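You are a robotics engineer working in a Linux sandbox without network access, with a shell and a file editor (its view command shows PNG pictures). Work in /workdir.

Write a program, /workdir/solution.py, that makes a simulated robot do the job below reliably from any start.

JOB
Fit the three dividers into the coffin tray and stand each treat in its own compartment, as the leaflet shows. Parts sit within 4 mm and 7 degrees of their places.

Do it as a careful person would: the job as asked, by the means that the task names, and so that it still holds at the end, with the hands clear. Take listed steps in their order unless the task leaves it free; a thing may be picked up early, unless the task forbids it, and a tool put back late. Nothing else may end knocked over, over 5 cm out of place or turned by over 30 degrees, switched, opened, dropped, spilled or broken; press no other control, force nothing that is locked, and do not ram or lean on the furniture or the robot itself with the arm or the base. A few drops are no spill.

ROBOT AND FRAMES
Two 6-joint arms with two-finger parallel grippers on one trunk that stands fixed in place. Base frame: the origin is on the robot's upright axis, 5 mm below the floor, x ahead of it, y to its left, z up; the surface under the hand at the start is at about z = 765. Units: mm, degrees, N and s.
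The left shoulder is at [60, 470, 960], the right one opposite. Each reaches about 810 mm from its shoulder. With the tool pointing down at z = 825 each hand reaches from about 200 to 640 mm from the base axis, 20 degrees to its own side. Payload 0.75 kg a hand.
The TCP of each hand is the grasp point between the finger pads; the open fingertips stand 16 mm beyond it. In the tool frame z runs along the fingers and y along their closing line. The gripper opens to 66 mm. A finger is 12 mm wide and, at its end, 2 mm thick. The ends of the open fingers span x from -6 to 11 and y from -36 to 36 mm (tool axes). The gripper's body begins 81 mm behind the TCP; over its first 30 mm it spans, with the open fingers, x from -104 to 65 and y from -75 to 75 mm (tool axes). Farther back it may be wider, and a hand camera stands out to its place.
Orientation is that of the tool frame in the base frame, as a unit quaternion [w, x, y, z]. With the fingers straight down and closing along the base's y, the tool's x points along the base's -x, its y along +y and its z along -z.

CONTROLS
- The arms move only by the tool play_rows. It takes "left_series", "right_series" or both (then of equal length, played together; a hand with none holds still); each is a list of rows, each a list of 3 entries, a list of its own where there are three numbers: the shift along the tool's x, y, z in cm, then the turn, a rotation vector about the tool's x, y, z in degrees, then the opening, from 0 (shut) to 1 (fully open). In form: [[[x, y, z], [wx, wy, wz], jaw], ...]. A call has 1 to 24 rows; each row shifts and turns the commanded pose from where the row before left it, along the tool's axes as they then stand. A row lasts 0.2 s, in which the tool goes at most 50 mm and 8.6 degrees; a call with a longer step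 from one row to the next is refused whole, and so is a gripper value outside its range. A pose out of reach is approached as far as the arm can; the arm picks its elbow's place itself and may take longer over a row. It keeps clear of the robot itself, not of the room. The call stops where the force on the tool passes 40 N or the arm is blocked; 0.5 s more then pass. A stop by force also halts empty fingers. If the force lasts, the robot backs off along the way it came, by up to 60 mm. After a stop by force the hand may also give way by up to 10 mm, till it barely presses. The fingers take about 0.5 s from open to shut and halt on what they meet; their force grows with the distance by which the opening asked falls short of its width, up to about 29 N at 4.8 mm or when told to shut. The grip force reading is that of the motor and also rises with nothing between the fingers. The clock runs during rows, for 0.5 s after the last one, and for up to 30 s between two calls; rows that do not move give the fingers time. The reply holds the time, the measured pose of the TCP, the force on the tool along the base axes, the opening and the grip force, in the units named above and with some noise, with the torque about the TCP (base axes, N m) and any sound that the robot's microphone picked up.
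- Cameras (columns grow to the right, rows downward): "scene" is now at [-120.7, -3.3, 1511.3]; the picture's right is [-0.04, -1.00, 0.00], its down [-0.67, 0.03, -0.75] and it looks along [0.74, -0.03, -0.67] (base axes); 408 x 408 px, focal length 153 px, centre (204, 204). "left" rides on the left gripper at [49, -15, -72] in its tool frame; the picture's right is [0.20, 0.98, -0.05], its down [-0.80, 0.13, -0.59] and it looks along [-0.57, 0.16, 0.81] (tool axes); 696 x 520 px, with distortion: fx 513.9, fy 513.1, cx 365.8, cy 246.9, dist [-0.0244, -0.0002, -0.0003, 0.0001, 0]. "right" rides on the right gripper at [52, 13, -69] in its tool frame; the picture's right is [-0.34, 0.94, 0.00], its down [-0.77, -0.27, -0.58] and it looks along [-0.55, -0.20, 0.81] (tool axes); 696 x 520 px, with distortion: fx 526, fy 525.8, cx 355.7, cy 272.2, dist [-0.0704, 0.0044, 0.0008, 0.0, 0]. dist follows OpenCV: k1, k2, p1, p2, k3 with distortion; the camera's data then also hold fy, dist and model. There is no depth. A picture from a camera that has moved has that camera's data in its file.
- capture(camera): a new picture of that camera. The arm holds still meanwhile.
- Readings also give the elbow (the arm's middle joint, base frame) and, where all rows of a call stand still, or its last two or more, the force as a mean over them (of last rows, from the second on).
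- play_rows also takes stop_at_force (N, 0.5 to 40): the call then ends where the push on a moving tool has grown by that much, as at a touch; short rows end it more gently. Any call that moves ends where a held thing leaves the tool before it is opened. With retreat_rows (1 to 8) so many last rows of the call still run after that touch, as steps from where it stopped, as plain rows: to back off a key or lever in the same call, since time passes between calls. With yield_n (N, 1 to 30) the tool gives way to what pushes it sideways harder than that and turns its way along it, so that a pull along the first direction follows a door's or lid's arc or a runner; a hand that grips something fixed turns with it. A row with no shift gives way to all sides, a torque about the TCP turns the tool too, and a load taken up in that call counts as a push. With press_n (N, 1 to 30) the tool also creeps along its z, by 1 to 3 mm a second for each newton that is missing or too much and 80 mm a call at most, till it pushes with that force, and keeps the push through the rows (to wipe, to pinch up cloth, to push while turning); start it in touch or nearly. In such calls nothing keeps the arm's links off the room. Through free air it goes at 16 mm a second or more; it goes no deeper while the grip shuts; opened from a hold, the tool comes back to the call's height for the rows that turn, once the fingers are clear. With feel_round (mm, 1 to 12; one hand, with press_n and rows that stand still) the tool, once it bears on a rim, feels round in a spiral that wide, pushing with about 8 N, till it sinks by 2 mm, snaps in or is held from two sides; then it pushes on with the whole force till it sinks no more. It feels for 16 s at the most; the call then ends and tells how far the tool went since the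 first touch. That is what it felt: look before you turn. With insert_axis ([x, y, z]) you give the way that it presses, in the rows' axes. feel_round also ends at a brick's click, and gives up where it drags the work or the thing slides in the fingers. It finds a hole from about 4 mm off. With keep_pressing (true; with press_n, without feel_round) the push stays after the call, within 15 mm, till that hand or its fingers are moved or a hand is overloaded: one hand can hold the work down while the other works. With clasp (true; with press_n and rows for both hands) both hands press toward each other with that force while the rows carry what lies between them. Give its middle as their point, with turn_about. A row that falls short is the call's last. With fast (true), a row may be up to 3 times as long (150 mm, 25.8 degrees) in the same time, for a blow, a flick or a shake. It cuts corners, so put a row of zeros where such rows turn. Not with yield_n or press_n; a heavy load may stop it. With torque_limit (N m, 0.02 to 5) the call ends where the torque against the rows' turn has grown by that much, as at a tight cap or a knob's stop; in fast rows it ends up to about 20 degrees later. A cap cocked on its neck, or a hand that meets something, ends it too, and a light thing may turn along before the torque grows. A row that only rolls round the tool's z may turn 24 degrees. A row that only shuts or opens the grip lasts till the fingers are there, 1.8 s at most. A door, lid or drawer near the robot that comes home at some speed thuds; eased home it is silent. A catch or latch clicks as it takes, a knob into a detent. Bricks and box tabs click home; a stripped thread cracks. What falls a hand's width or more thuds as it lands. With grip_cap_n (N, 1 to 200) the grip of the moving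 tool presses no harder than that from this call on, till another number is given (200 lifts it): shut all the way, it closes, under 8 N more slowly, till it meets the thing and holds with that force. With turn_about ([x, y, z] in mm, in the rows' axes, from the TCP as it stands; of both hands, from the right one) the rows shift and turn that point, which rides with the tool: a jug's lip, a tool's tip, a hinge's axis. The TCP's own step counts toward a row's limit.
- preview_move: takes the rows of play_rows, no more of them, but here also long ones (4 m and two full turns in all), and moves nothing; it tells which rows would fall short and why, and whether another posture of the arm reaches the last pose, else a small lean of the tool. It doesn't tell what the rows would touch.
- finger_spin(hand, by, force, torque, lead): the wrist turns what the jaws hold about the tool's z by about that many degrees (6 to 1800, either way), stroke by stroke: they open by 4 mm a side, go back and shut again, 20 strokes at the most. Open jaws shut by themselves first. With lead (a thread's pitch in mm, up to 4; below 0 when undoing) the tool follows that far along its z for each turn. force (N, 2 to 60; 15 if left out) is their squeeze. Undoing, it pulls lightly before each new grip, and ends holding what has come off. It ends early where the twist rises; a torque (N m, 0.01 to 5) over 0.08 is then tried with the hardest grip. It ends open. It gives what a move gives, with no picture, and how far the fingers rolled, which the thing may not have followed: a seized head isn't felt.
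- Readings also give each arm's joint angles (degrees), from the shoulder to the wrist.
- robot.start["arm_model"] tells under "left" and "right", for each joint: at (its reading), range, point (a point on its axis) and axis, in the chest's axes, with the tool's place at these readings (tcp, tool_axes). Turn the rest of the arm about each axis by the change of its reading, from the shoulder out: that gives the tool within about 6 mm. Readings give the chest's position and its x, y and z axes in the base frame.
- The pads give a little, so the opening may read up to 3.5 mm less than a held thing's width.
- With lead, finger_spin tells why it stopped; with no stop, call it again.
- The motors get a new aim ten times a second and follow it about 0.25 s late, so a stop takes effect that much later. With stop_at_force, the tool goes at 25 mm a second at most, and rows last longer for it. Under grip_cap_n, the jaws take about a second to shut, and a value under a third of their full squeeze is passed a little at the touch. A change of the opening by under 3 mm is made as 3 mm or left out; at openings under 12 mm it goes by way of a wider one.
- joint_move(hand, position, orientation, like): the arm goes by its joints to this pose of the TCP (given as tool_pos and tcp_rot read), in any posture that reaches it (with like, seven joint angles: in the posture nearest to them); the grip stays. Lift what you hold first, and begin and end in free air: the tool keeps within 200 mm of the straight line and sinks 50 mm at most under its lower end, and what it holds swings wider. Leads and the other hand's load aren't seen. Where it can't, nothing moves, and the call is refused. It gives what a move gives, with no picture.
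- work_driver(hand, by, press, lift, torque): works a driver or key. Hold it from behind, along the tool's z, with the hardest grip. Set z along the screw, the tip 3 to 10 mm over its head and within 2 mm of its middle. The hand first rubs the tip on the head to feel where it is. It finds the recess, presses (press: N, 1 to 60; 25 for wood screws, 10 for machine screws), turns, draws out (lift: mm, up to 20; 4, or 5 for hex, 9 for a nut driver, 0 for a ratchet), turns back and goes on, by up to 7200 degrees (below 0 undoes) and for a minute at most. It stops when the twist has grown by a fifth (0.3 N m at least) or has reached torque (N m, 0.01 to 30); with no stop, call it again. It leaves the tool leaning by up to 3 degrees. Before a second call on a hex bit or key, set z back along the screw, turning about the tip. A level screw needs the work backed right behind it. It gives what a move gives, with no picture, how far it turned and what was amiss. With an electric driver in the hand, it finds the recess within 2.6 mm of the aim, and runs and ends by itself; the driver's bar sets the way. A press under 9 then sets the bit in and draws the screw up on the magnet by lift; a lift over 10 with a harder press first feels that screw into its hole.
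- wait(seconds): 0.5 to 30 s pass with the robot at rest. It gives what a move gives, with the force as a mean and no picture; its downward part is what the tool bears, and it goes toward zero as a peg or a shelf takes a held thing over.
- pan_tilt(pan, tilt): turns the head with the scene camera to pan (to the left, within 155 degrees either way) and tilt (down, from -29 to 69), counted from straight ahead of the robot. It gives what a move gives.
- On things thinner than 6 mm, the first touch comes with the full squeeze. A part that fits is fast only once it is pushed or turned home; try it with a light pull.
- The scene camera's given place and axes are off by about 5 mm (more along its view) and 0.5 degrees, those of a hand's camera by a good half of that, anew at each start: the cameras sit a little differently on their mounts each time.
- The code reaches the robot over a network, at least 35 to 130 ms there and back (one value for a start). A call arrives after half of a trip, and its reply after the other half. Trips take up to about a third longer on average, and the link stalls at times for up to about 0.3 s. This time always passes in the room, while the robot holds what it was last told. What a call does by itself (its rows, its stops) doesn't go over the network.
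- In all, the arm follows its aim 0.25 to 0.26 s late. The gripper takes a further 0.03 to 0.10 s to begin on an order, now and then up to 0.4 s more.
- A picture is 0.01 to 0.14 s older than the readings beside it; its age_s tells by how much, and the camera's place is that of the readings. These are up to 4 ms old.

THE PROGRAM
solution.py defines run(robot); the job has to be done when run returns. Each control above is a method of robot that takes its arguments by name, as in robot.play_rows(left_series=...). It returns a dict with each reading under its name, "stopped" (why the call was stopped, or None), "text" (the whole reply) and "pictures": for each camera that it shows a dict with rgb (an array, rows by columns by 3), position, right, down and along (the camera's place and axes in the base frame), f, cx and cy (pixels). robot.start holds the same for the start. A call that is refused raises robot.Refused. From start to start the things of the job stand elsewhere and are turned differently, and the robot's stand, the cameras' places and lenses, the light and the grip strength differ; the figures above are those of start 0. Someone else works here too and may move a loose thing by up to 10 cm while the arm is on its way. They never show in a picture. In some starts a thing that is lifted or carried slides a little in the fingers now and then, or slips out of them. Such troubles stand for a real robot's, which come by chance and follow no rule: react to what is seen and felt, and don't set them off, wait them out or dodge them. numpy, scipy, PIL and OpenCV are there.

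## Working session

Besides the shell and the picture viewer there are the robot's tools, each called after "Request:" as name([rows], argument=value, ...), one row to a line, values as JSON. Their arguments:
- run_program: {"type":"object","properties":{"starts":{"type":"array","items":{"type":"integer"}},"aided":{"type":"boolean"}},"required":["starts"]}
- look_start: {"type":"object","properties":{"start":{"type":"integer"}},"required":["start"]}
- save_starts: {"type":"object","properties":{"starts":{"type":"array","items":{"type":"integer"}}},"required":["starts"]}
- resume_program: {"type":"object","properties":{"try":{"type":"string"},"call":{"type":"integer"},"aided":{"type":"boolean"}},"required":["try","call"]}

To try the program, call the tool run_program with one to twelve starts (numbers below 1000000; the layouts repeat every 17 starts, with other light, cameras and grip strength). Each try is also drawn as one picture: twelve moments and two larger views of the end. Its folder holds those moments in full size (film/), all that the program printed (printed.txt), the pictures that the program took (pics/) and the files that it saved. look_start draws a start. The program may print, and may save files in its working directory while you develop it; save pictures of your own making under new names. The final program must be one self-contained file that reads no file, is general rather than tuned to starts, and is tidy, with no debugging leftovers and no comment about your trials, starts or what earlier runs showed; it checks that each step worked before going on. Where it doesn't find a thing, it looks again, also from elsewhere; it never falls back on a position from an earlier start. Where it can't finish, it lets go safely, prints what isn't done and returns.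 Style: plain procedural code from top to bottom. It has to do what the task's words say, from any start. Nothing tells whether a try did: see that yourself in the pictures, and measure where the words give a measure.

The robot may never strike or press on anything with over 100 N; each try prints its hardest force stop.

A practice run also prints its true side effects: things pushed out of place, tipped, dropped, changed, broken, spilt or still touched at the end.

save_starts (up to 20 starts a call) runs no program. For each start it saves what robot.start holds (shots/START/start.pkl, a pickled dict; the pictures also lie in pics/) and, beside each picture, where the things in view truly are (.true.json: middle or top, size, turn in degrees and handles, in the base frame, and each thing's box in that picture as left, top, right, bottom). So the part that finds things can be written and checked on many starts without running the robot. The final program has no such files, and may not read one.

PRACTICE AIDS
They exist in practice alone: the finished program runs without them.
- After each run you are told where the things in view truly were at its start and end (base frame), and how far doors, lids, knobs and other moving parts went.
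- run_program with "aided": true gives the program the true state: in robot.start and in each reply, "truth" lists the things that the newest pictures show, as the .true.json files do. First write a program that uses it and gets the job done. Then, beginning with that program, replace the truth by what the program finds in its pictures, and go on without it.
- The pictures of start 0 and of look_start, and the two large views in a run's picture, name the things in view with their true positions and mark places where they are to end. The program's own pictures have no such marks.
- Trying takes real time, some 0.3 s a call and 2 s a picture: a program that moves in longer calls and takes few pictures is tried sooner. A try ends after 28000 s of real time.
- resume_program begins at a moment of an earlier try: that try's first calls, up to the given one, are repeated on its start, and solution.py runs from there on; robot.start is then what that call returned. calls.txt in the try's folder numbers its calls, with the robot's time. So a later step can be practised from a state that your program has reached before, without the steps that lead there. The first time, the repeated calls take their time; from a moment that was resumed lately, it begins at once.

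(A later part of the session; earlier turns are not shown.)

View /workdir/v/right.png

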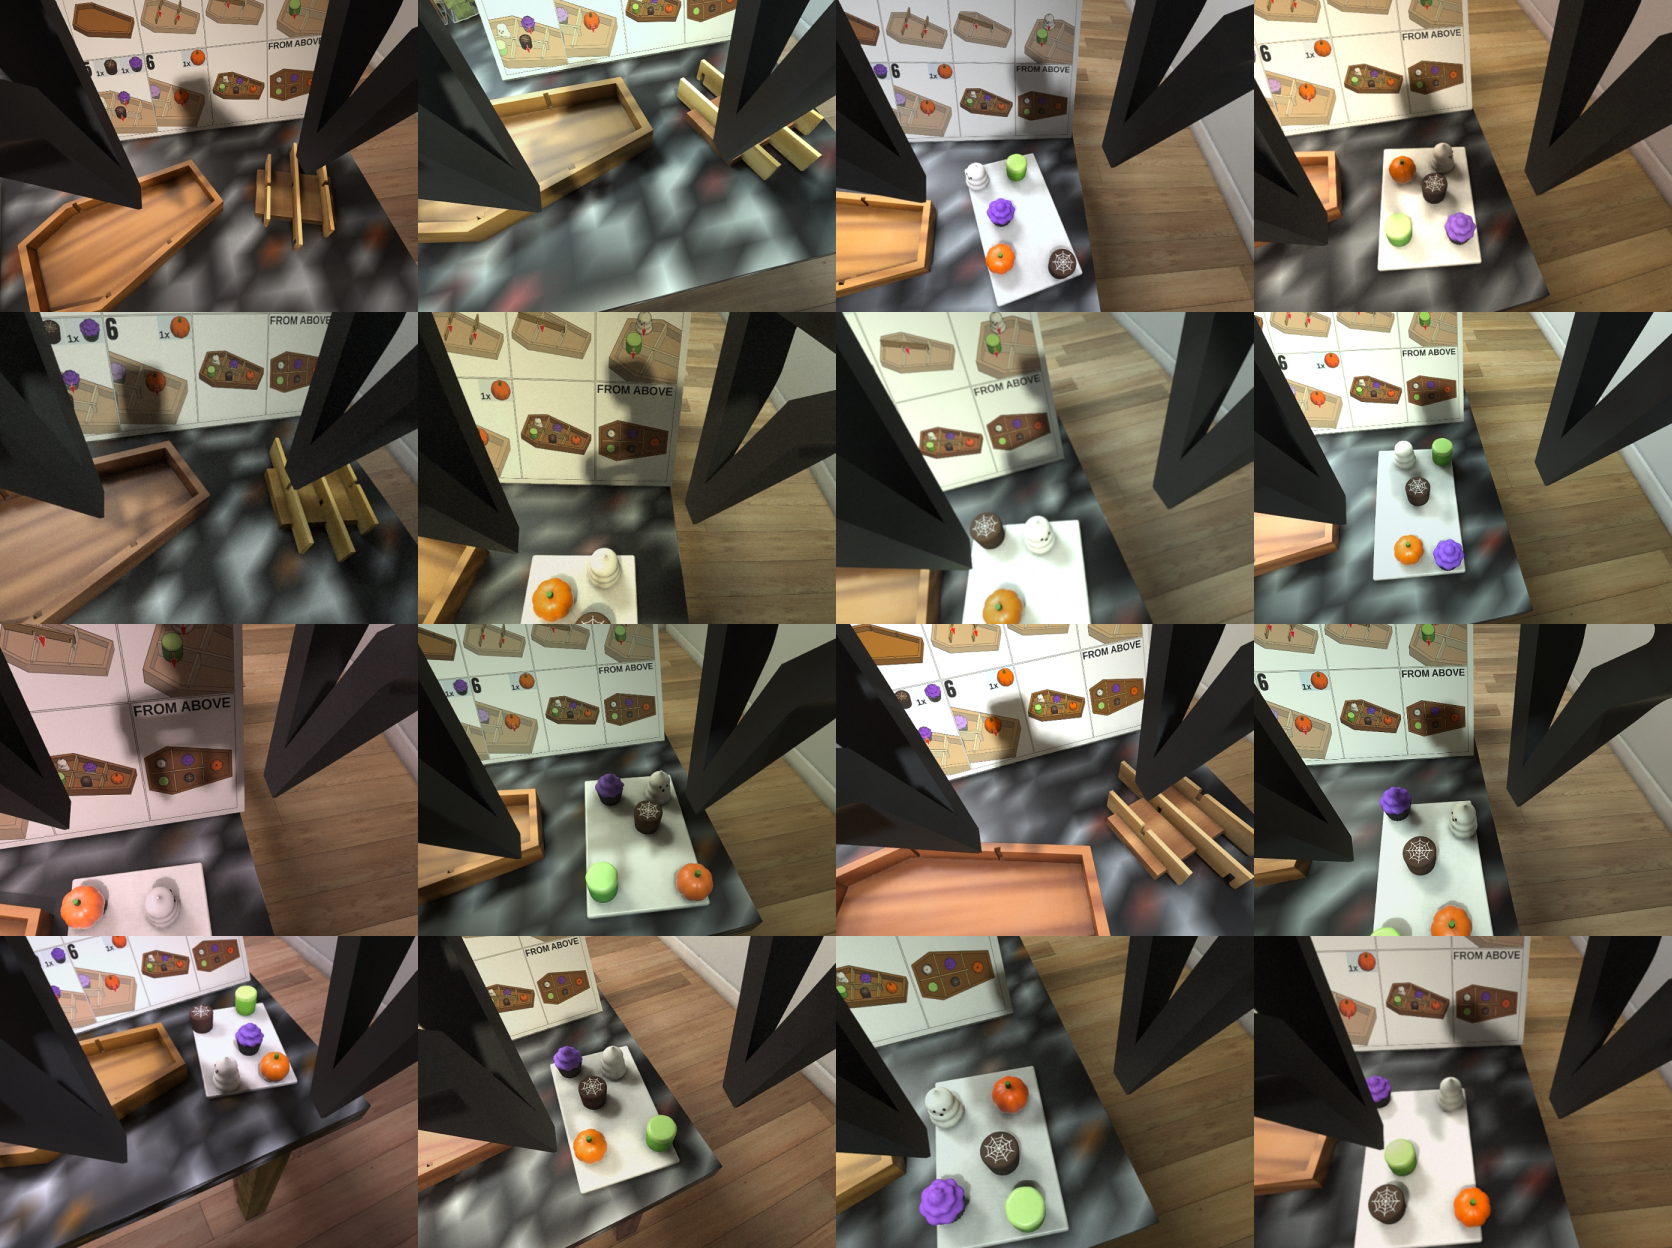

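View /workdir/v/left.png

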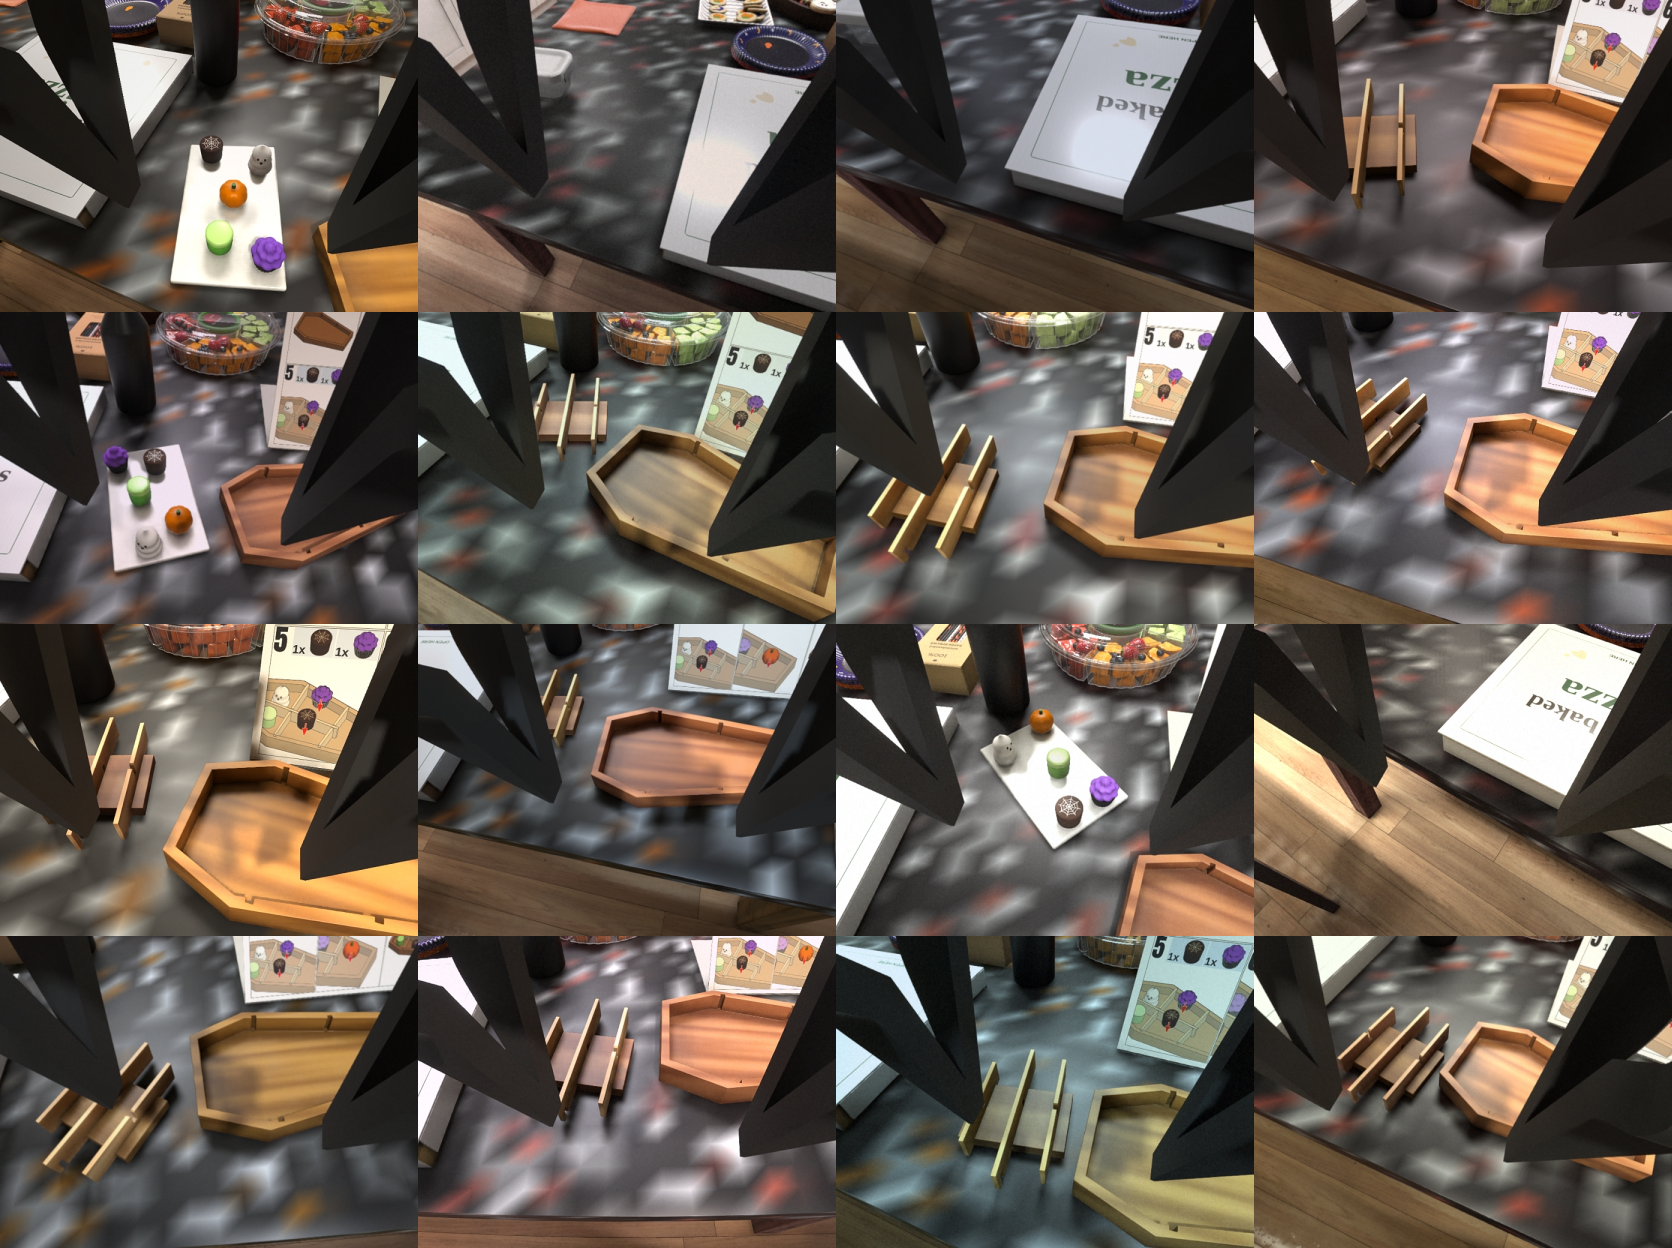

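```bash
cd /workdir; python3 -c "
import json,pickle,numpy as np
from scipy.spatial.transform import Rotation as Rot
np.set_printoptions(precision=2,suppress=True,linewidth=200)
names=set()
for i in range(17):
    s=pickle.load(open(f'shots/{i}/start.pkl','rb'))
    for c in ('scene','left','right'):
        for x in json.load(open(f'shots/{i}/pics/000_{c}.true.json'))['things']:
            if x['name'] not in names: print(i,x)if i else None
            names.add(x['name'])
    for h in ('left','right'):
        q=s[h+'_tcp_rot'];R=Rot.from_quat(q[1:]+q[:1]).as_matrix();p=s['pictures'][h]
        if i<8: print(i,h,R.T@(p['position']-s[h+'_tool_pos']),R.T@p['along'],R.T@p['right'],p['f'],p['rgb'].shape)
"

```

```text
0 left [ 49.   -14.99 -72.4 ] [-0.57  0.16  0.81] [ 0.2   0.98 -0.05] 513.9 (520, 696, 3)
0 right [ 52.32  13.25 -68.36] [-0.55 -0.2   0.81] [-0.34  0.94  0.  ] 526.0 (520, 696, 3)
1 left [ 47.29 -12.65 -72.11] [-0.62  0.21  0.76] [ 0.26  0.96 -0.05] 475.6 (520, 696, 3)
1 right [ 53.86  15.59 -72.97] [-0.58 -0.09  0.81] [-0.2   0.98 -0.03] 435.7 (520, 696, 3)
2 {'name': 'pizza box lid', 'centre': [594.0, 538.0, 792.0], 'handles': [[779.0, 545.0, 788.0]], 'moves': 'turns', 'axis': [0.04, -1.0, 0.0], 'pivot': [376.0, 529.0, 796.0], 'now': -0.0, 'shut_open': [0.0, 125.0], 'box': [47, 197, 147, 255]}
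2 {'name': 'pizza box', 'centre': [576.0, 537.0, 773.0], 'size': [397.0, 397.0, 43.0], 'yaw': 92.0, 'tilt': 0, 'foot_top_z': [751.0, 794.0], 'box': [50, 246, 135, 259]}
2 left [ 45.76 -15.06 -71.7 ] [-0.61  0.19  0.77] [0.35 0.94 0.05] 429.4 (520, 696, 3)
2 right [ 50.95  13.87 -68.35] [-0.56 -0.09  0.82] [-0.25  0.97 -0.07] 445.6 (520, 696, 3)
3 left [ 47.25 -14.92 -71.04] [-0.6   0.17  0.78] [ 0.25  0.97 -0.02] 410.7 (520, 696, 3)
3 right [ 49.23   9.53 -67.66] [-0.53 -0.2   0.82] [-0.24  0.97  0.08] 436.7 (520, 696, 3)
4 left [ 48.33 -12.61 -73.59] [-0.63  0.15  0.76] [0.29 0.95 0.06] 513.4 (520, 696, 3)
4 right [ 49.45  12.37 -72.15] [-0.57 -0.2   0.79] [-0.27  0.96  0.05] 501.8 (520, 696, 3)
5 left [ 52.56 -16.71 -69.42] [-0.65  0.12  0.75] [0.2  0.98 0.02] 479.8 (520, 696, 3)
5 right [ 50.26  16.2  -68.17] [-0.55 -0.21  0.81] [-0.22  0.97  0.11] 483.2 (520, 696, 3)
6 left [ 54.22 -16.76 -72.99] [-0.62  0.17  0.76] [0.28 0.96 0.01] 466.7 (520, 696, 3)
6 right [ 48.79   7.78 -70.42] [-0.62 -0.19  0.76] [-0.21  0.97  0.07] 439.7 (520, 696, 3)
7 left [ 48.11 -14.08 -69.36] [-0.62  0.09  0.78] [0.19 0.98 0.04] 469.4 (520, 696, 3)
7 right [ 48.43  16.85 -69.45] [-0.61 -0.16  0.77] [-0.29  0.96 -0.03] 432.6 (520, 696, 3)
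9 {'name': 'flask cap', 'centre': [698.0, 266.0, 987.0], 'size': [46.0, 46.0, 22.0], 'yaw': 37.0, 'tilt': 0, 'foot_top_z': [976.0, 998.0], 'box': [117, 123, 128, 133]}
9 {'name': 'black flask', 'centre': [698.0, 266.0, 881.0], 'size': [82.0, 82.0, 228.0], 'yaw': 37.0, 'tilt': 0, 'foot_top_z': [767.0, 995.0], 'box': [118, 130, 140, 159]}
```

```bash
cd /workdir; mkdir -p dev; cat > dev/base0.py <<'EOF'
import pickle
import numpy as np, cv2
from scipy.spatial.transform import Rotation as Rot
np.set_printoptions(precision=2,suppress=True,linewidth=200)
S={'log':[]}
def pose(r,h):
    q=r[h+'_tcp_rot'];T=np.eye(4);T[:3,:3]=Rot.from_quat(list(q[1:])+[q[0]]).as_matrix();T[:3,3]=r[h+'_tool_pos'];return T
def down(p,yaw=0,pitch=0,roll=0):
    T=np.eye(4);T[:3,:3]=Rot.from_euler('ZYX',[yaw,-pitch,roll],degrees=True).as_matrix()@np.diag([-1.,1,-1]);T[:3,3]=p;return T
def rows(A,B,jaw,mm=40,deg=8):
    rv=Rot.from_matrix(A[:3,:3].T@B[:3,:3]).as_rotvec();d=B[:3,3]-A[:3,3]
    n=max(1,int(np.ceil(max(np.linalg.norm(d)/mm,np.degrees(np.linalg.norm(rv))/deg))))
    out=[];R=A[:3,:3]
    for i in range(n):
        out.append([(R.T@d/n/10).tolist(),np.degrees(rv/n).tolist(),jaw]);R=R@Rot.from_rotvec(rv/n).as_matrix()
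    return out
def note(tag,r):
    S['r']=r;S['log'].append((tag,r))
def go(robot,h,T,jaw=1,mm=40,deg=8,**kw):
    rs=rows(S[h],T,jaw,mm,deg)
    for i in range(0,len(rs),24):
        r=robot.play_rows(**{h+'_series':rs[i:i+24]},**kw)
    S[h]=T.copy();note(('go',h,T.copy()),r)
    M=pose(r,h)
    print('go',h,T[:3,3],'err',M[:3,3]-T[:3,3],np.degrees(Rot.from_matrix(M[:3,:3]@T[:3,:3].T).as_rotvec()),'F',r[h+'_ft_force'],r['stopped'],r['time'],list(r.get('pictures',{})))
    return r
def cap(robot,h):
    r=robot.capture(camera=h);S['log'].append((('cap',h),r));return r
def init(robot):
    for h in('left','right'):S[h]=pose(robot.start,h)
    note(('start',),robot.start)
def done():
    pickle.dump(S['log'],open('log.pkl','wb'))
EOF
cat dev/base0.py - > solution.py <<'EOF'
def run(robot):
    init(robot)
    r=go(robot,'right',down([480,-120,1010],10,25));print(r['text'])
    r=cap(robot,'right');print(r['text'],r.keys())
    go(robot,'left',down([350,380,980],-15,0))
    go(robot,'right',down([520,30,1020],10,25));cap(robot,'right')
    go(robot,'right',down([520,-150,1020],10,25));cap(robot,'right')
    go(robot,'right',down([530,-200,880],10,25));cap(robot,'right')
    go(robot,'right',down([400,60,980],0,-20));cap(robot,'right')
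    go(robot,'right',down([409,60,880],0,0));cap(robot,'right')
    go(robot,'right',down([409,60,880],90,0));cap(robot,'right')
    go(robot,'right',down([400,-200,900],0,0));cap(robot,'right')
    cap(robot,'left')
    go(robot,'left',down([400,370,880],-29,0));cap(robot,'left')
    go(robot,'left',down([380,300,860],61,0));cap(robot,'left')
    go(robot,'left',down([450,420,860],-119,0));cap(robot,'left')
    go(robot,'left',down([409,160,900],-84,0));cap(robot,'left')
    go(robot,'left',down([380,60,900],6,0));cap(robot,'left')
    for k in range(8):
        go(robot,'left',down([380,60+k+1,900],6,0))
    for k in range(10):
        go(robot,'left',down([380,68-k-1,900],6,0))
    go(robot,'left',down([380,60,900],6,0),0);cap(robot,'left')
    done()
EOF
```

```text
(no output)
```

Request:
run_program(starts=[0], aided=true)

```text
start 0: the program ran to its end; ended at 47 s after 48 calls; force stops 0; side effects: none; picture: runs/003_start0/film.png
truly, at the start (base frame, mm): coffin tray middle [409.0, 60.0, 782.0], turned -84.0 degrees; long cross divider middle [399.0, 330.0, 786.0], turned 151.0 degrees; short cross divider middle [440.0, 403.0, 786.0], turned 151.0 degrees; middle divider middle [420.0, 366.0, 786.0], turned 151.0 degrees; meringue ghost middle [365.0, -226.0, 798.0], turned -66.0 degrees; lime marshmallow middle [371.0, -160.0, 791.0], turned -81.0 degrees; mini cupcake middle [508.0, -235.0, 797.0], turned 86.0 degrees; cobweb brownie middle [416.0, -225.0, 788.0], turned -94.0 degrees; pumpkin cake middle [494.0, -142.0, 793.0], turned 84.0 degrees; white serving slab middle [425.0, -205.0, 769.0], turned -83.0 degrees; divider holder middle [420.0, 366.0, 772.0], turned -119.0 degrees; sweets board leaflet middle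 [681.0, -83.0, 892.0], turned -89.0 degrees
truly, at the end (base frame, mm): coffin tray middle [409.0, 60.0, 782.0], turned -84.0 degrees; long cross divider middle [399.0, 330.0, 786.0], turned 151.0 degrees; short cross divider middle [440.0, 403.0, 786.0], turned 151.0 degrees; middle divider middle [420.0, 366.0, 786.0], turned 151.0 degrees; meringue ghost middle [365.0, -226.0, 798.0], turned -66.0 degrees; lime marshmallow middle [371.0, -160.0, 791.0], turned -81.0 degrees; mini cupcake middle [508.0, -235.0, 797.0], turned 86.0 degrees; cobweb brownie middle [416.0, -225.0, 788.0], turned -94.0 degrees; pumpkin cake middle [494.0, -142.0, 793.0], turned 84.0 degrees; white serving slab middle [425.0, -205.0, 769.0], turned -83.0 degrees; divider holder middle [420.0, 366.0, 772.0], turned -119.0 degrees; sweets board leaflet middle [681.0, -83.0, 892.0], turned -89.0 degrees
truly, parts that move: pizza box lid turns from 0 (shut) to 125 (open) degrees: -0 at the start, -0 to -0 on the way, -0 at the end; straw box flap turns from 0 (shut) to 88 (open) degrees: 0 at the start, 0 to 0 on the way, 0 at the end
-6.16  0.65] F [1.0, 2.9, -1.8] None 14.6 []
go right [ 400. -200.  900.] err [  20.4 -100.2  -24.2] [ 0.46 -6.65  2.29] F [4.5, 1.3, -1.5] None 17.6 []
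go left [400. 370. 880.] err [-5.6 -3.3 -1.3] [-0.47  0.48  0.18] F [-4.8, 0.7, -0.5] None 18.8 []
go left [380. 300. 860.] err [-3.3  1.2  0.5] [-0.55  0.48 -0.17] F [-3.0, 3.4, 1.0] None 21.8 []
go left [450. 420. 860.] err [-4.1 -5.6 -1.2] [-0.84  0.3   0.08] F [-4.7, 1.2, 0.7] None 27.1 []
go left [409. 160. 900.] err [-4.5  1.6 -1. ] [-0.1   0.4  -0.57] F [-4.6, 3.6, 0.2] None 29.1 []
go left [380.  60. 900.] err [0.9 2.7 0.9] [ 0.34  0.13 -0.38] F [-5.1, 6.1, 0.4] None 32.1 []
go left [380.  61. 900.] err [1.2 1.5 1.1] [ 0.22  0.13 -0.16] F [-1.6, 2.8, 0.1] None 33.0 []
go left [380.  62. 900.] err [1.4 0.2 1.1] [ 0.23  0.01 -0.16] F [0.4, -0.4, 0.5] None 33.7 []
go left [380.  63. 900.] err [ 1.4 -1.   0.8] [ 0.11  0.01 -0.16] F [2.2, -4.1, 1.2] None 34.5 []
go left [380.  64. 900.] err [ 0.5 -0.7 -1.8] [ 0.34  0.13 -0.16] F [3.6, -4.4, 1.3] None 35.2 []
go left [380.  65. 900.] err [ 0.  -0.8 -3.5] [ 0.44  0.37 -0.16] F [3.7, -4.7, -0.1] None 36.0 []
go left [380.  66. 900.] err [-0.5 -1.4 -4.8] [ 0.44  0.37 -0.16] F [4.0, -5.9, 0.0] None 36.7 []
go left [380.  67. 900.] err [-1.2 -1.5 -6.5] [ 0.66  0.49 -0.27] F [4.5, -6.1, 0.1] None 37.5 []
go left [380.  68. 900.] err [-1.5 -2.3 -7.5] [ 0.78  0.5  -0.16] F [5.0, -6.1, -0.3] None 38.2 []
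go left [380.  67. 900.] err [-1.7 -1.1 -7.8] [ 0.78  0.5  -0.16] F [2.5, -2.8, -0.9] None 39.0 []
go left [380.  66. 900.] err [-1.7 -0.1 -7.8] [ 0.77  0.61 -0.16] F [2.5, -3.1, -0.2] None 39.8 []
go left [380.  65. 900.] err [-2.   1.5 -7.5] [ 0.99  0.74 -0.27] F [-1.4, 1.9, -2.1] None 40.5 []
go left [380.  64. 900.] err [-1.3  1.8 -5.6] [ 0.89  0.62 -0.27] F [-2.7, 4.8, -2.3] None 41.3 []
go left [380.  63. 900.] err [-1.1  2.4 -4.8] [ 0.66  0.49 -0.16] F [-3.8, 4.1, -1.6] None 42.0 []
go left [380.  62. 900.] err [ 0.   2.  -2.5] [ 0.45  0.25 -0.16] F [-4.2, 5.9, -0.2] None 42.8 []
go left [380.  61. 900.] err [ 0.   3.1 -2.5] [ 0.44  0.37 -0.16] F [-5.6, 4.8, -1.8] None 43.5 []
go left [380.  60. 900.] err [ 0.1  3.  -0.5] [ 0.33  0.25 -0.16] F [-3.5, 5.8, -0.9] None 44.3 []
go left [380.  59. 900.] err [0.3 2.9 0.4] [ 0.34  0.13 -0.16] F [-5.0, 6.7, 0.1] None 45.0 []
go left [380.  58. 900.] err [0.4 3.8 0.5] [ 0.34  0.13 -0.16] F [-5.2, 5.9, -1.5] None 45.8 []
go left [380.  60. 900.] err [0.9 1.  0.7] [ 0.    0.   -0.27] F [-1.7, 2.9, -0.3] None 47.0 []
```

```bash
cd /workdir; ls runs/003_start0 runs/003_start0/pics | tr '\n' ' '; head -c 4200 runs/003_start0/printed.txt
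```

```text
runs/003_start0: calls.txt film film.png log.pkl pics printed.txt solution.py  runs/003_start0/pics: 000_left.json 000_left.png 000_right.json 000_right.png 000_scene.json 000_scene.png 002_right.json 002_right.png 005_right.json 005_right.png 008_right.json 008_right.png 010_right.json 010_right.png 012_right.json 012_right.png 015_right.json 015_right.png 017_right.json 017_right.png 020_right.json 020_right.png 021_left.json 021_left.png 023_left.json 023_left.png 025_left.json 025_left.png 028_left.json 028_left.png 030_left.json 030_left.png 033_left.json 033_left.png 055_left.json 055_left.png go right [ 480. -120. 1010.] err [-2.5 -4.8 -1.4] [-0.03  0.66 -0.59] F [-5.0, -3.4, -1.5] None 1.4 []
time: 1.4
left_tool_pos: [322.6, 145.4, 1045.5]
left_tcp_rot: [-0.007, 0.002, 1.0, 0.008]
left_ft_force: [1.8, -2.4, 0.9]
left_torque: [0.01, 0.06, -0.05]
left_opening: 66.0
left_finger_force: 0.0
left_joint angles: [51.0, 12.2, 0.0, 76.9, 0.1, 92.1, 50.7]
left_elbow: [137.0, 374.9, 1241.0]
right_tool_pos: [477.5, -124.8, 1008.6]
right_tcp_rot: [0.21, -0.08, 0.974, 0.018]
right_ft_force: [-5.0, -3.4, -1.5]
right_torque: [0.03, 0.07, -0.1]
right_opening: 66.0
right_finger_force: 0.0
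right_joint angles: [44.5, 23.3, 0.0, 70.8, -14.9, 66.3, 38.7]
right_elbow: [183.1, -348.0, 1212.0]
right joints allow a turn about the tool's z of: [130.0, -210.0]
chest position: [-0.0, 0.2, 960.1]
chest axes: [[1.0, 0.0, 0.0], [0.0, 1.0, 0.0], [0.0, 0.0, 1.0]]
head pan, tilt: [-2.2, 41.8]
taken dict_keys(['stopped', 'text', 'taken', 'truth', 'pictures'])
go left [350. 380. 980.] err [ 0.3 -0.7 -2.6] [-0.54  0.3   0.41] F [3.7, -1.3, 0.7] None 3.4 []
go right [ 520.   30. 1020.] err [-16.1 -63.3  -1. ] [ 0.03  0.19 -0.12] F [-2.4, -3.1, -0.2] None 4.7 []
go right [ 520. -150. 1020.] err [-17.4 -61.9 -10.9] [-0.26  0.87 -0.16] F [5.4, 3.7, 0.8] None 6.5 []
go right [ 530. -200.  880.] err [-19.7 -60.1   0.7] [ 0.59 -0.12  0.12] F [-0.2, -0.1, 1.2] None 7.9 []
go right [400.  60. 980.] err [   6.2 -109.2  -22. ] [ 0.58 -7.14  1.29] F [0.8, 0.1, 0.9] None 10.2 []
go right [409.  60. 880.] err [  15.6 -106.2  -31. ] [-0.23 -5.73  1.72] F [5.8, 6.2, -1.9] None 11.6 []
go right [409.  60. 880.] err [  15.2 -106.   -28.6] [-0.49 -6.16  0.65] F [1.0, 2.9, -1.8] None 14.6 []
go right [ 400. -200.  900.] err [  20.4 -100.2  -24.2] [ 0.46 -6.65  2.29] F [4.5, 1.3, -1.5] None 17.6 []
go left [400. 370. 880.] err [-5.6 -3.3 -1.3] [-0.47  0.48  0.18] F [-4.8, 0.7, -0.5] None 18.8 []
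go left [380. 300. 860.] err [-3.3  1.2  0.5] [-0.55  0.48 -0.17] F [-3.0, 3.4, 1.0] None 21.8 []
go left [450. 420. 860.] err [-4.1 -5.6 -1.2] [-0.84  0.3   0.08] F [-4.7, 1.2, 0.7] None 27.1 []
go left [409. 160. 900.] err [-4.5  1.6 -1. ] [-0.1   0.4  -0.57] F [-4.6, 3.6, 0.2] None 29.1 []
go left [380.  60. 900.] err [0.9 2.7 0.9] [ 0.34  0.13 -0.38] F [-5.1, 6.1, 0.4] None 32.1 []
go left [380.  61. 900.] err [1.2 1.5 1.1] [ 0.22  0.13 -0.16] F [-1.6, 2.8, 0.1] None 33.0 []
go left [380.  62. 900.] err [1.4 0.2 1.1] [ 0.23  0.01 -0.16] F [0.4, -0.4, 0.5] None 33.7 []
go left [380.  63. 900.] err [ 1.4 -1.   0.8] [ 0.11  0.01 -0.16] F [2.2, -4.1, 1.2] None 34.5 []
go left [380.  64. 900.] err [ 0.5 -0.7 -1.8] [ 0.34  0.13 -0.16] F [3.6, -4.4, 1.3] None 35.2 []
go left [380.  65. 900.] err [ 0.  -0.8 -3.5] [ 0.44  0.37 -0.16] F [3.7, -4.7, -0.1] None 36.0 []
go left [380.  66. 900.] err [-0.5 -1.4 -4.8] [ 0.44  0.37 -0.16] F [4.0, -5.9, 0.0] None 36.7 []
go left [380.  67. 900.] err [-1.2 -1.5 -6.5] [ 0.66  0.49 -0.27] F [4.5, -6.1, 0.1] None 37.5 []
go left [380.  68. 900.] err [-1.5 -2.3 -7.5] [ 0.78  0.5  -0.16] F [5.0, -6.1, -0.3] None 38.2 []
go left [380.  67. 900.] err [-1.7 -1.1 -7.8] [ 0.78  0.5  -0.16] F [2.5, -2.8, -0.9] None 39.0 []
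go left [380.  66. 900.] err [-1.7 -0.1 -7.8] [ 0.77  0.61 -0.16] F [2.5, -3.1, -0.2] None 39.8 []
go left [380.  65. 900.] err [-2.   1.5 -7.5] [ 0.99  0.74 -0.27] F [-1.4, 1.9, -2.1] None 40.5 []
go left [380.  64. 900.] err [-1.3  1.8 -5.6] [ 0.89  0.62 -0.27] F [-2.7, 4.8, -2.3] None 41.3 []
go left [380.  63. 900.] err [-1.1  2.4 -4.8] [ 0.66  0.49 -0.16] F [-3.8, 4.1, -1.6] None 42.0 []
go left [380.  62. 900.] err [ 0.   2.  -2.5] [ 0.45  0.25 -0.16] F [-4.2, 5.9, -0.2] None 42.8 []
go left [380.  61. 900.] err [ 0.   3.1 -2.5] [ 0.44  0.37 -0.16] F [-5.6, 4.8, -1.8] None 43.5 []
go left [380.  60. 900.] err [ 0.1  3.  -0.5] [ 0.33  0.25 -0.16] F [-3.5, 5.8, -0.9] None 44.3 []
go left [380.  59. 900.] err [0.3 2.9 0.4] [ 0.34  0.13 -0.16] F [-5.0, 6.7, 0.1] None 45.0 []
go left [380.  58. 900.] err [0.4 3.8 0.5] [ 0.34  0.13 -0.16] F [-5.2, 5.9, -1.5] None 45.8 []
go left [380.  60. 900.] err [0.9 1.  0.7] [ 0.    0.   -0.27] F [-1.7, 2.9, -0.3] None 47.0 []
```

View /workdir/runs/003_start0/film.png

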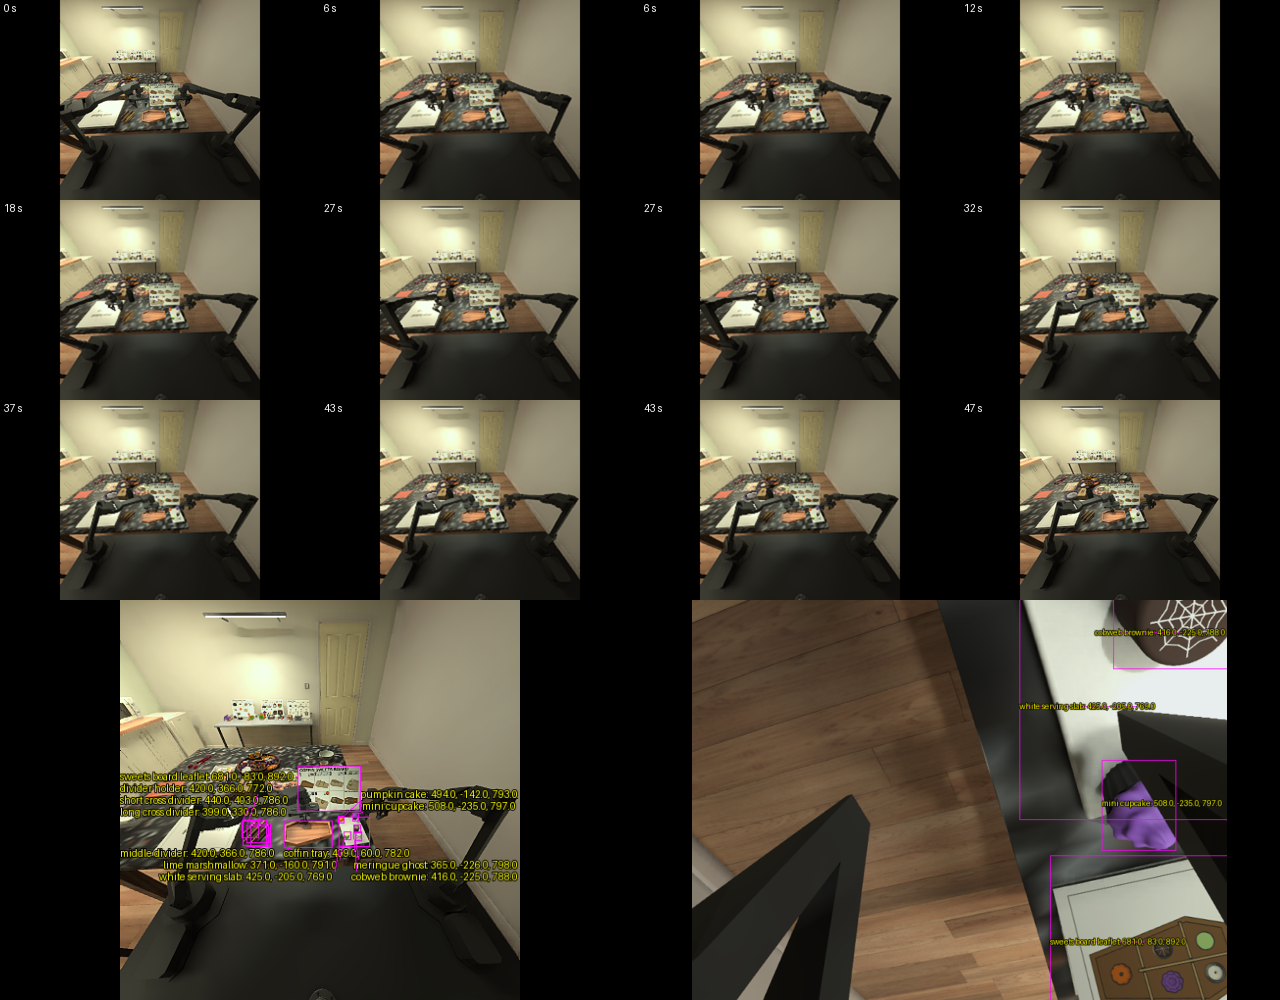

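```bash
cd /workdir; cat > dev/mont.py <<'EOF'
import sys,cv2,numpy as np
# usage: mont.py out cols scale files...
out,cols,sc=sys.argv[1],int(sys.argv[2]),float(sys.argv[3])
ims=[]
for f in sys.argv[4:]:
    im=cv2.imread(f)
    if im.shape[:2]==(520,696): im=im[::-1,::-1].copy()
    im=cv2.resize(im,(int(696*sc),int(520*sc)),interpolation=cv2.INTER_AREA if sc<1 else cv2.INTER_CUBIC)
    cv2.putText(im,'/'.join(f.split('/')[-3:]).replace('pics/','').replace('runs/',''),(4,14),0,0.45,(0,255,255),1)
    ims.append(im)
while len(ims)%cols: ims.append(ims[0]*0)
cv2.imwrite(out,np.vstack([np.hstack(ims[i:i+cols]) for i in range(0,len(ims),cols)]))
EOF
P=runs/003_start0/pics; python3 dev/mont.py v/a.png 2 1.2 $P/002_right.png $P/005_right.png $P/008_right.png $P/010_right.png;  python3 dev/mont.py v/b.png 2 1 $P/023_left.png $P/025_left.png $P/028_left.png $P/030_left.png $P/033_left.png $P/055_left.png; python3 -c "
import pickle
L=pickle.load(open('runs/003_start0/log.pkl','rb'))
print(L[4][1]['text'][-700:]); print(L[4][1].keys())"
```

```text
ngles: [17.0, -8.0, 0.0, 115.3, 0.6, 72.8, 1.9]
left_elbow: [76.1, 465.1, 1264.9]
right_tool_pos: [503.9, -33.3, 1019.0]
right_tcp_rot: [0.214, -0.084, 0.973, 0.019]
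right_ft_force: [-2.4, -3.1, -0.2]
right_torque: [0.12, 0.04, -0.04]
right_opening: 66.0
right_finger_force: 0.1
right_joint angles: [49.4, 53.6, 0.0, 14.9, -15.4, 91.8, 36.4]
right_elbow: [240.0, -259.9, 1090.0]
right hand out of reach, approached as far as the arm can: row 3 (row 3: the arm is stretched; short by 28.0 mm and 0.0 degrees)
right joints allow a turn about the tool's z of: [140.0, -210.0]
chest position: [-0.0, 0.2, 960.1]
chest axes: [[1.0, 0.0, 0.0], [0.0, 1.0, 0.0], [0.0, 0.0, 1.0]]
head pan, tilt: [-2.2, 41.8]
dict_keys(['stopped', 'text', 'time', 'left_tool_pos', 'left_tcp_rot', 'left_ft_force', 'left_torque', 'left_opening', 'left_finger_force', 'left_joint angles', 'left_elbow', 'right_tool_pos', 'right_tcp_rot', 'right_ft_force', 'right_torque', 'right_opening', 'right_finger_force', 'right_joint angles', 'right_elbow', 'right hand out of reach, approached as far as the arm can', "right joints allow a turn about the tool's z of", 'chest position', 'chest axes', 'head pan, tilt', 'truth', 'pictures'])
```

View /workdir/v/a.png

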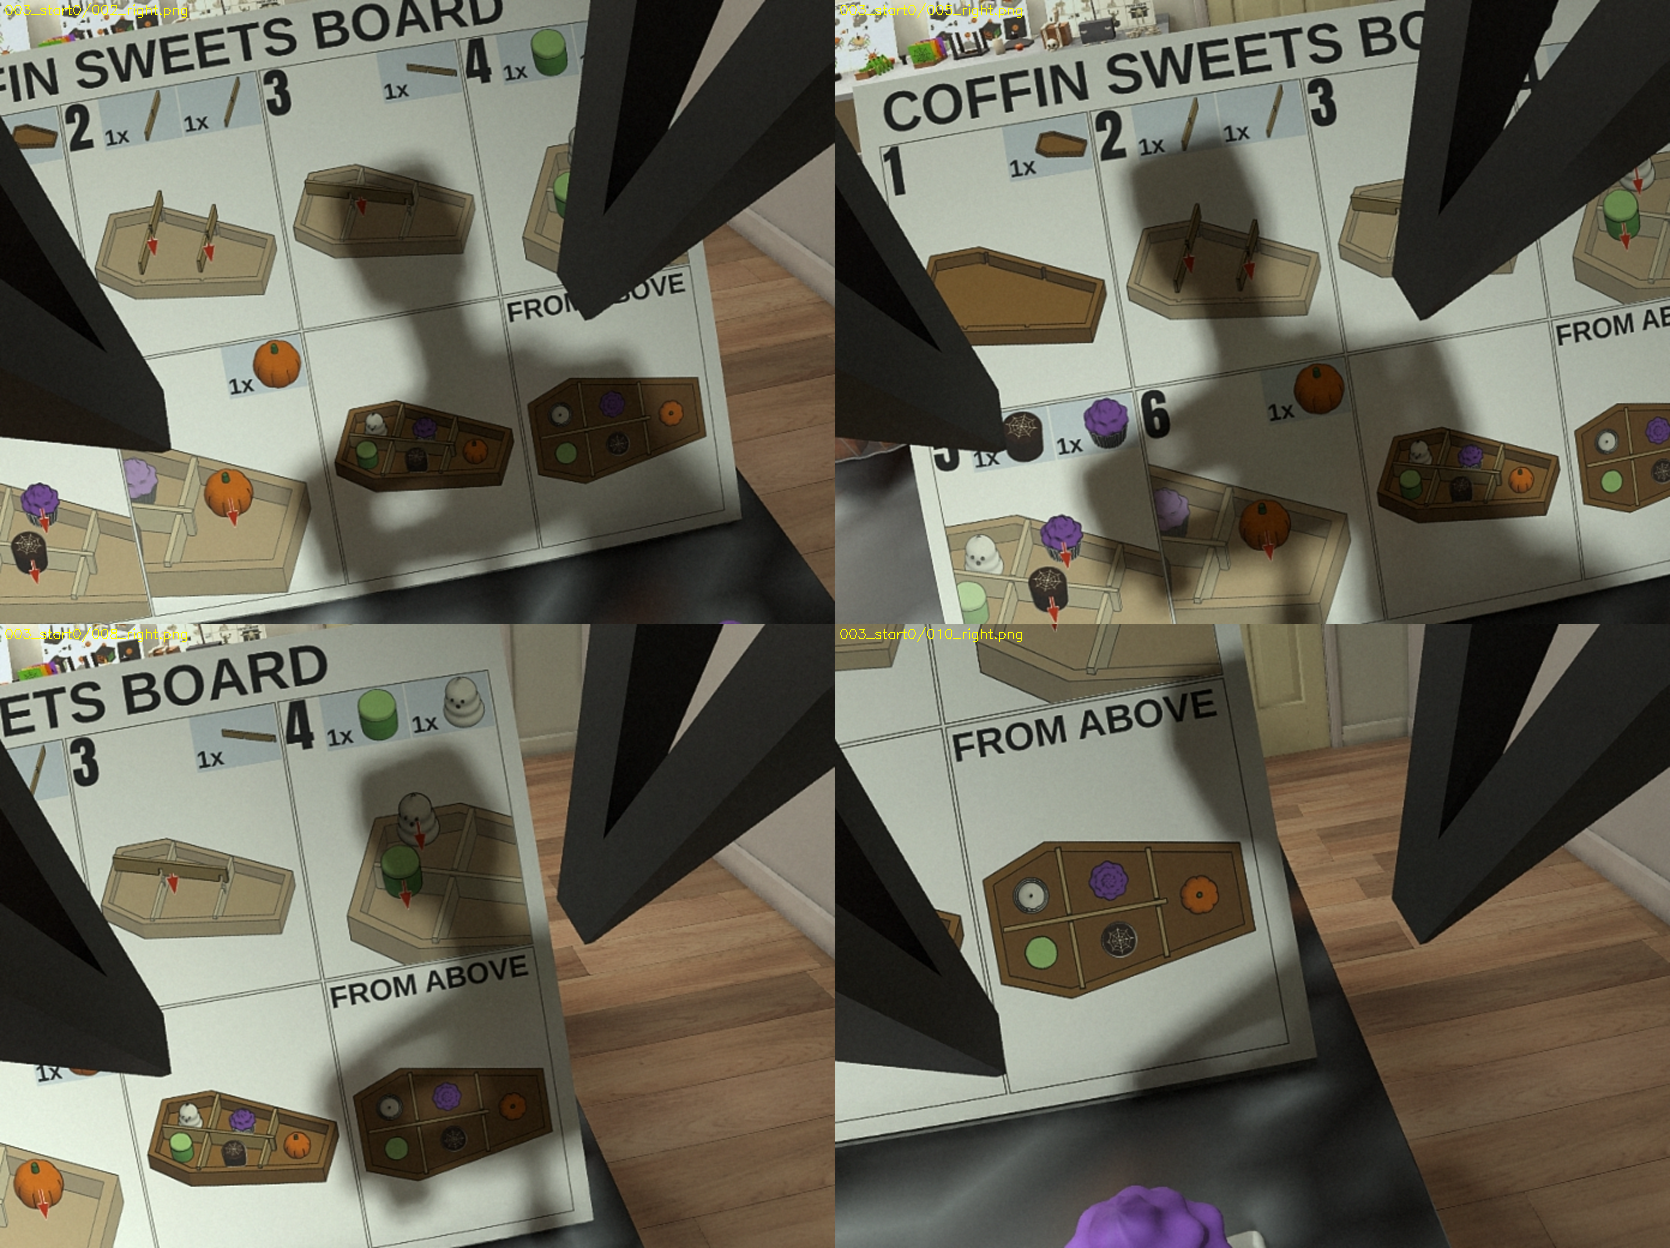

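View /workdir/v/b.png

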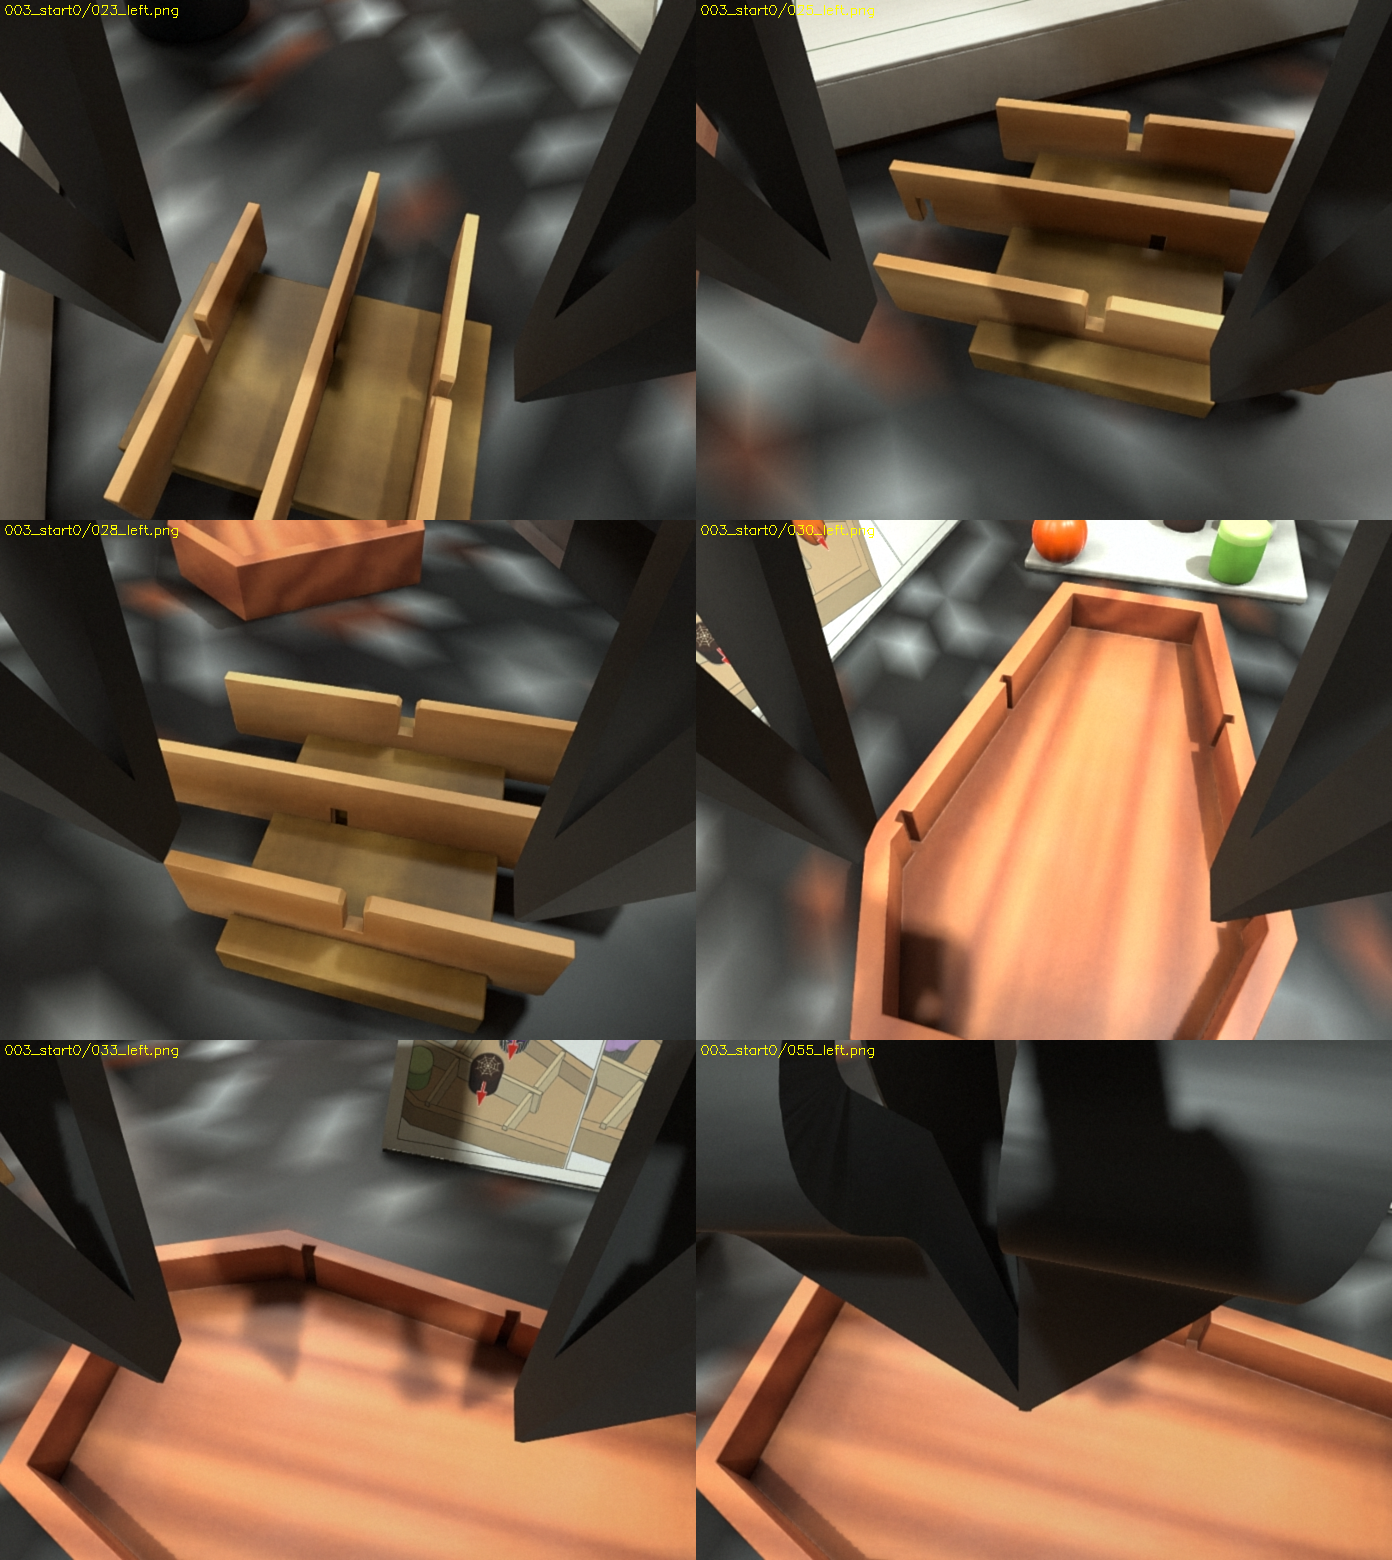

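```bash
cd /workdir; cat > dev/ortho.py <<'EOF'
import json,pickle,numpy as np,cv2
def truth(i):
    t={}
    for c in ('scene','left','right'):
        for x in json.load(open(f'/workdir/shots/{i}/pics/000_{c}.true.json'))['things']: t.setdefault(x['name'],x)
    return t
if __name__=='__main__':
  ims=[]
  for i in range(17):
    s=pickle.load(open(f'shots/{i}/start.pkl','rb'));t=truth(i);p=s['pictures']['scene'];z=t['coffin tray']['foot_top_z'][0]
    k=2.7
    X,Y=np.meshgrid(np.arange(850,150,-k),np.arange(550,-550,-k),indexing='ij')
    P=np.stack([X,Y,X*0+z],-1)-p['position'];d=P@p['along']
    im=cv2.remap(p['rgb'][...,::-1].copy(),(p['cx']-.5+p['f']*(P@p['right'])/d).astype('f4'),(p['cy']-.5+p['f']*(P@p['down'])/d).astype('f4'),cv2.INTER_CUBIC)
    for sy in(470,-470):
        for r,c in((595,(0,255,0)),(695,(0,255,255))): cv2.circle(im,(int((550-sy)/k),int((850-60)/k)),int(r/k),c,1)
    cv2.putText(im,str(i),(5,250),0,0.7,(0,0,255),2);ims.append(im)
  ims+= [ims[0]*0]*3
  cv2.imwrite('v/a.png',np.vstack([np.hstack(ims[r*4:r*4+4]) for r in range(5)]))
EOF
python3 dev/ortho.py
```

```text
(no output)
```

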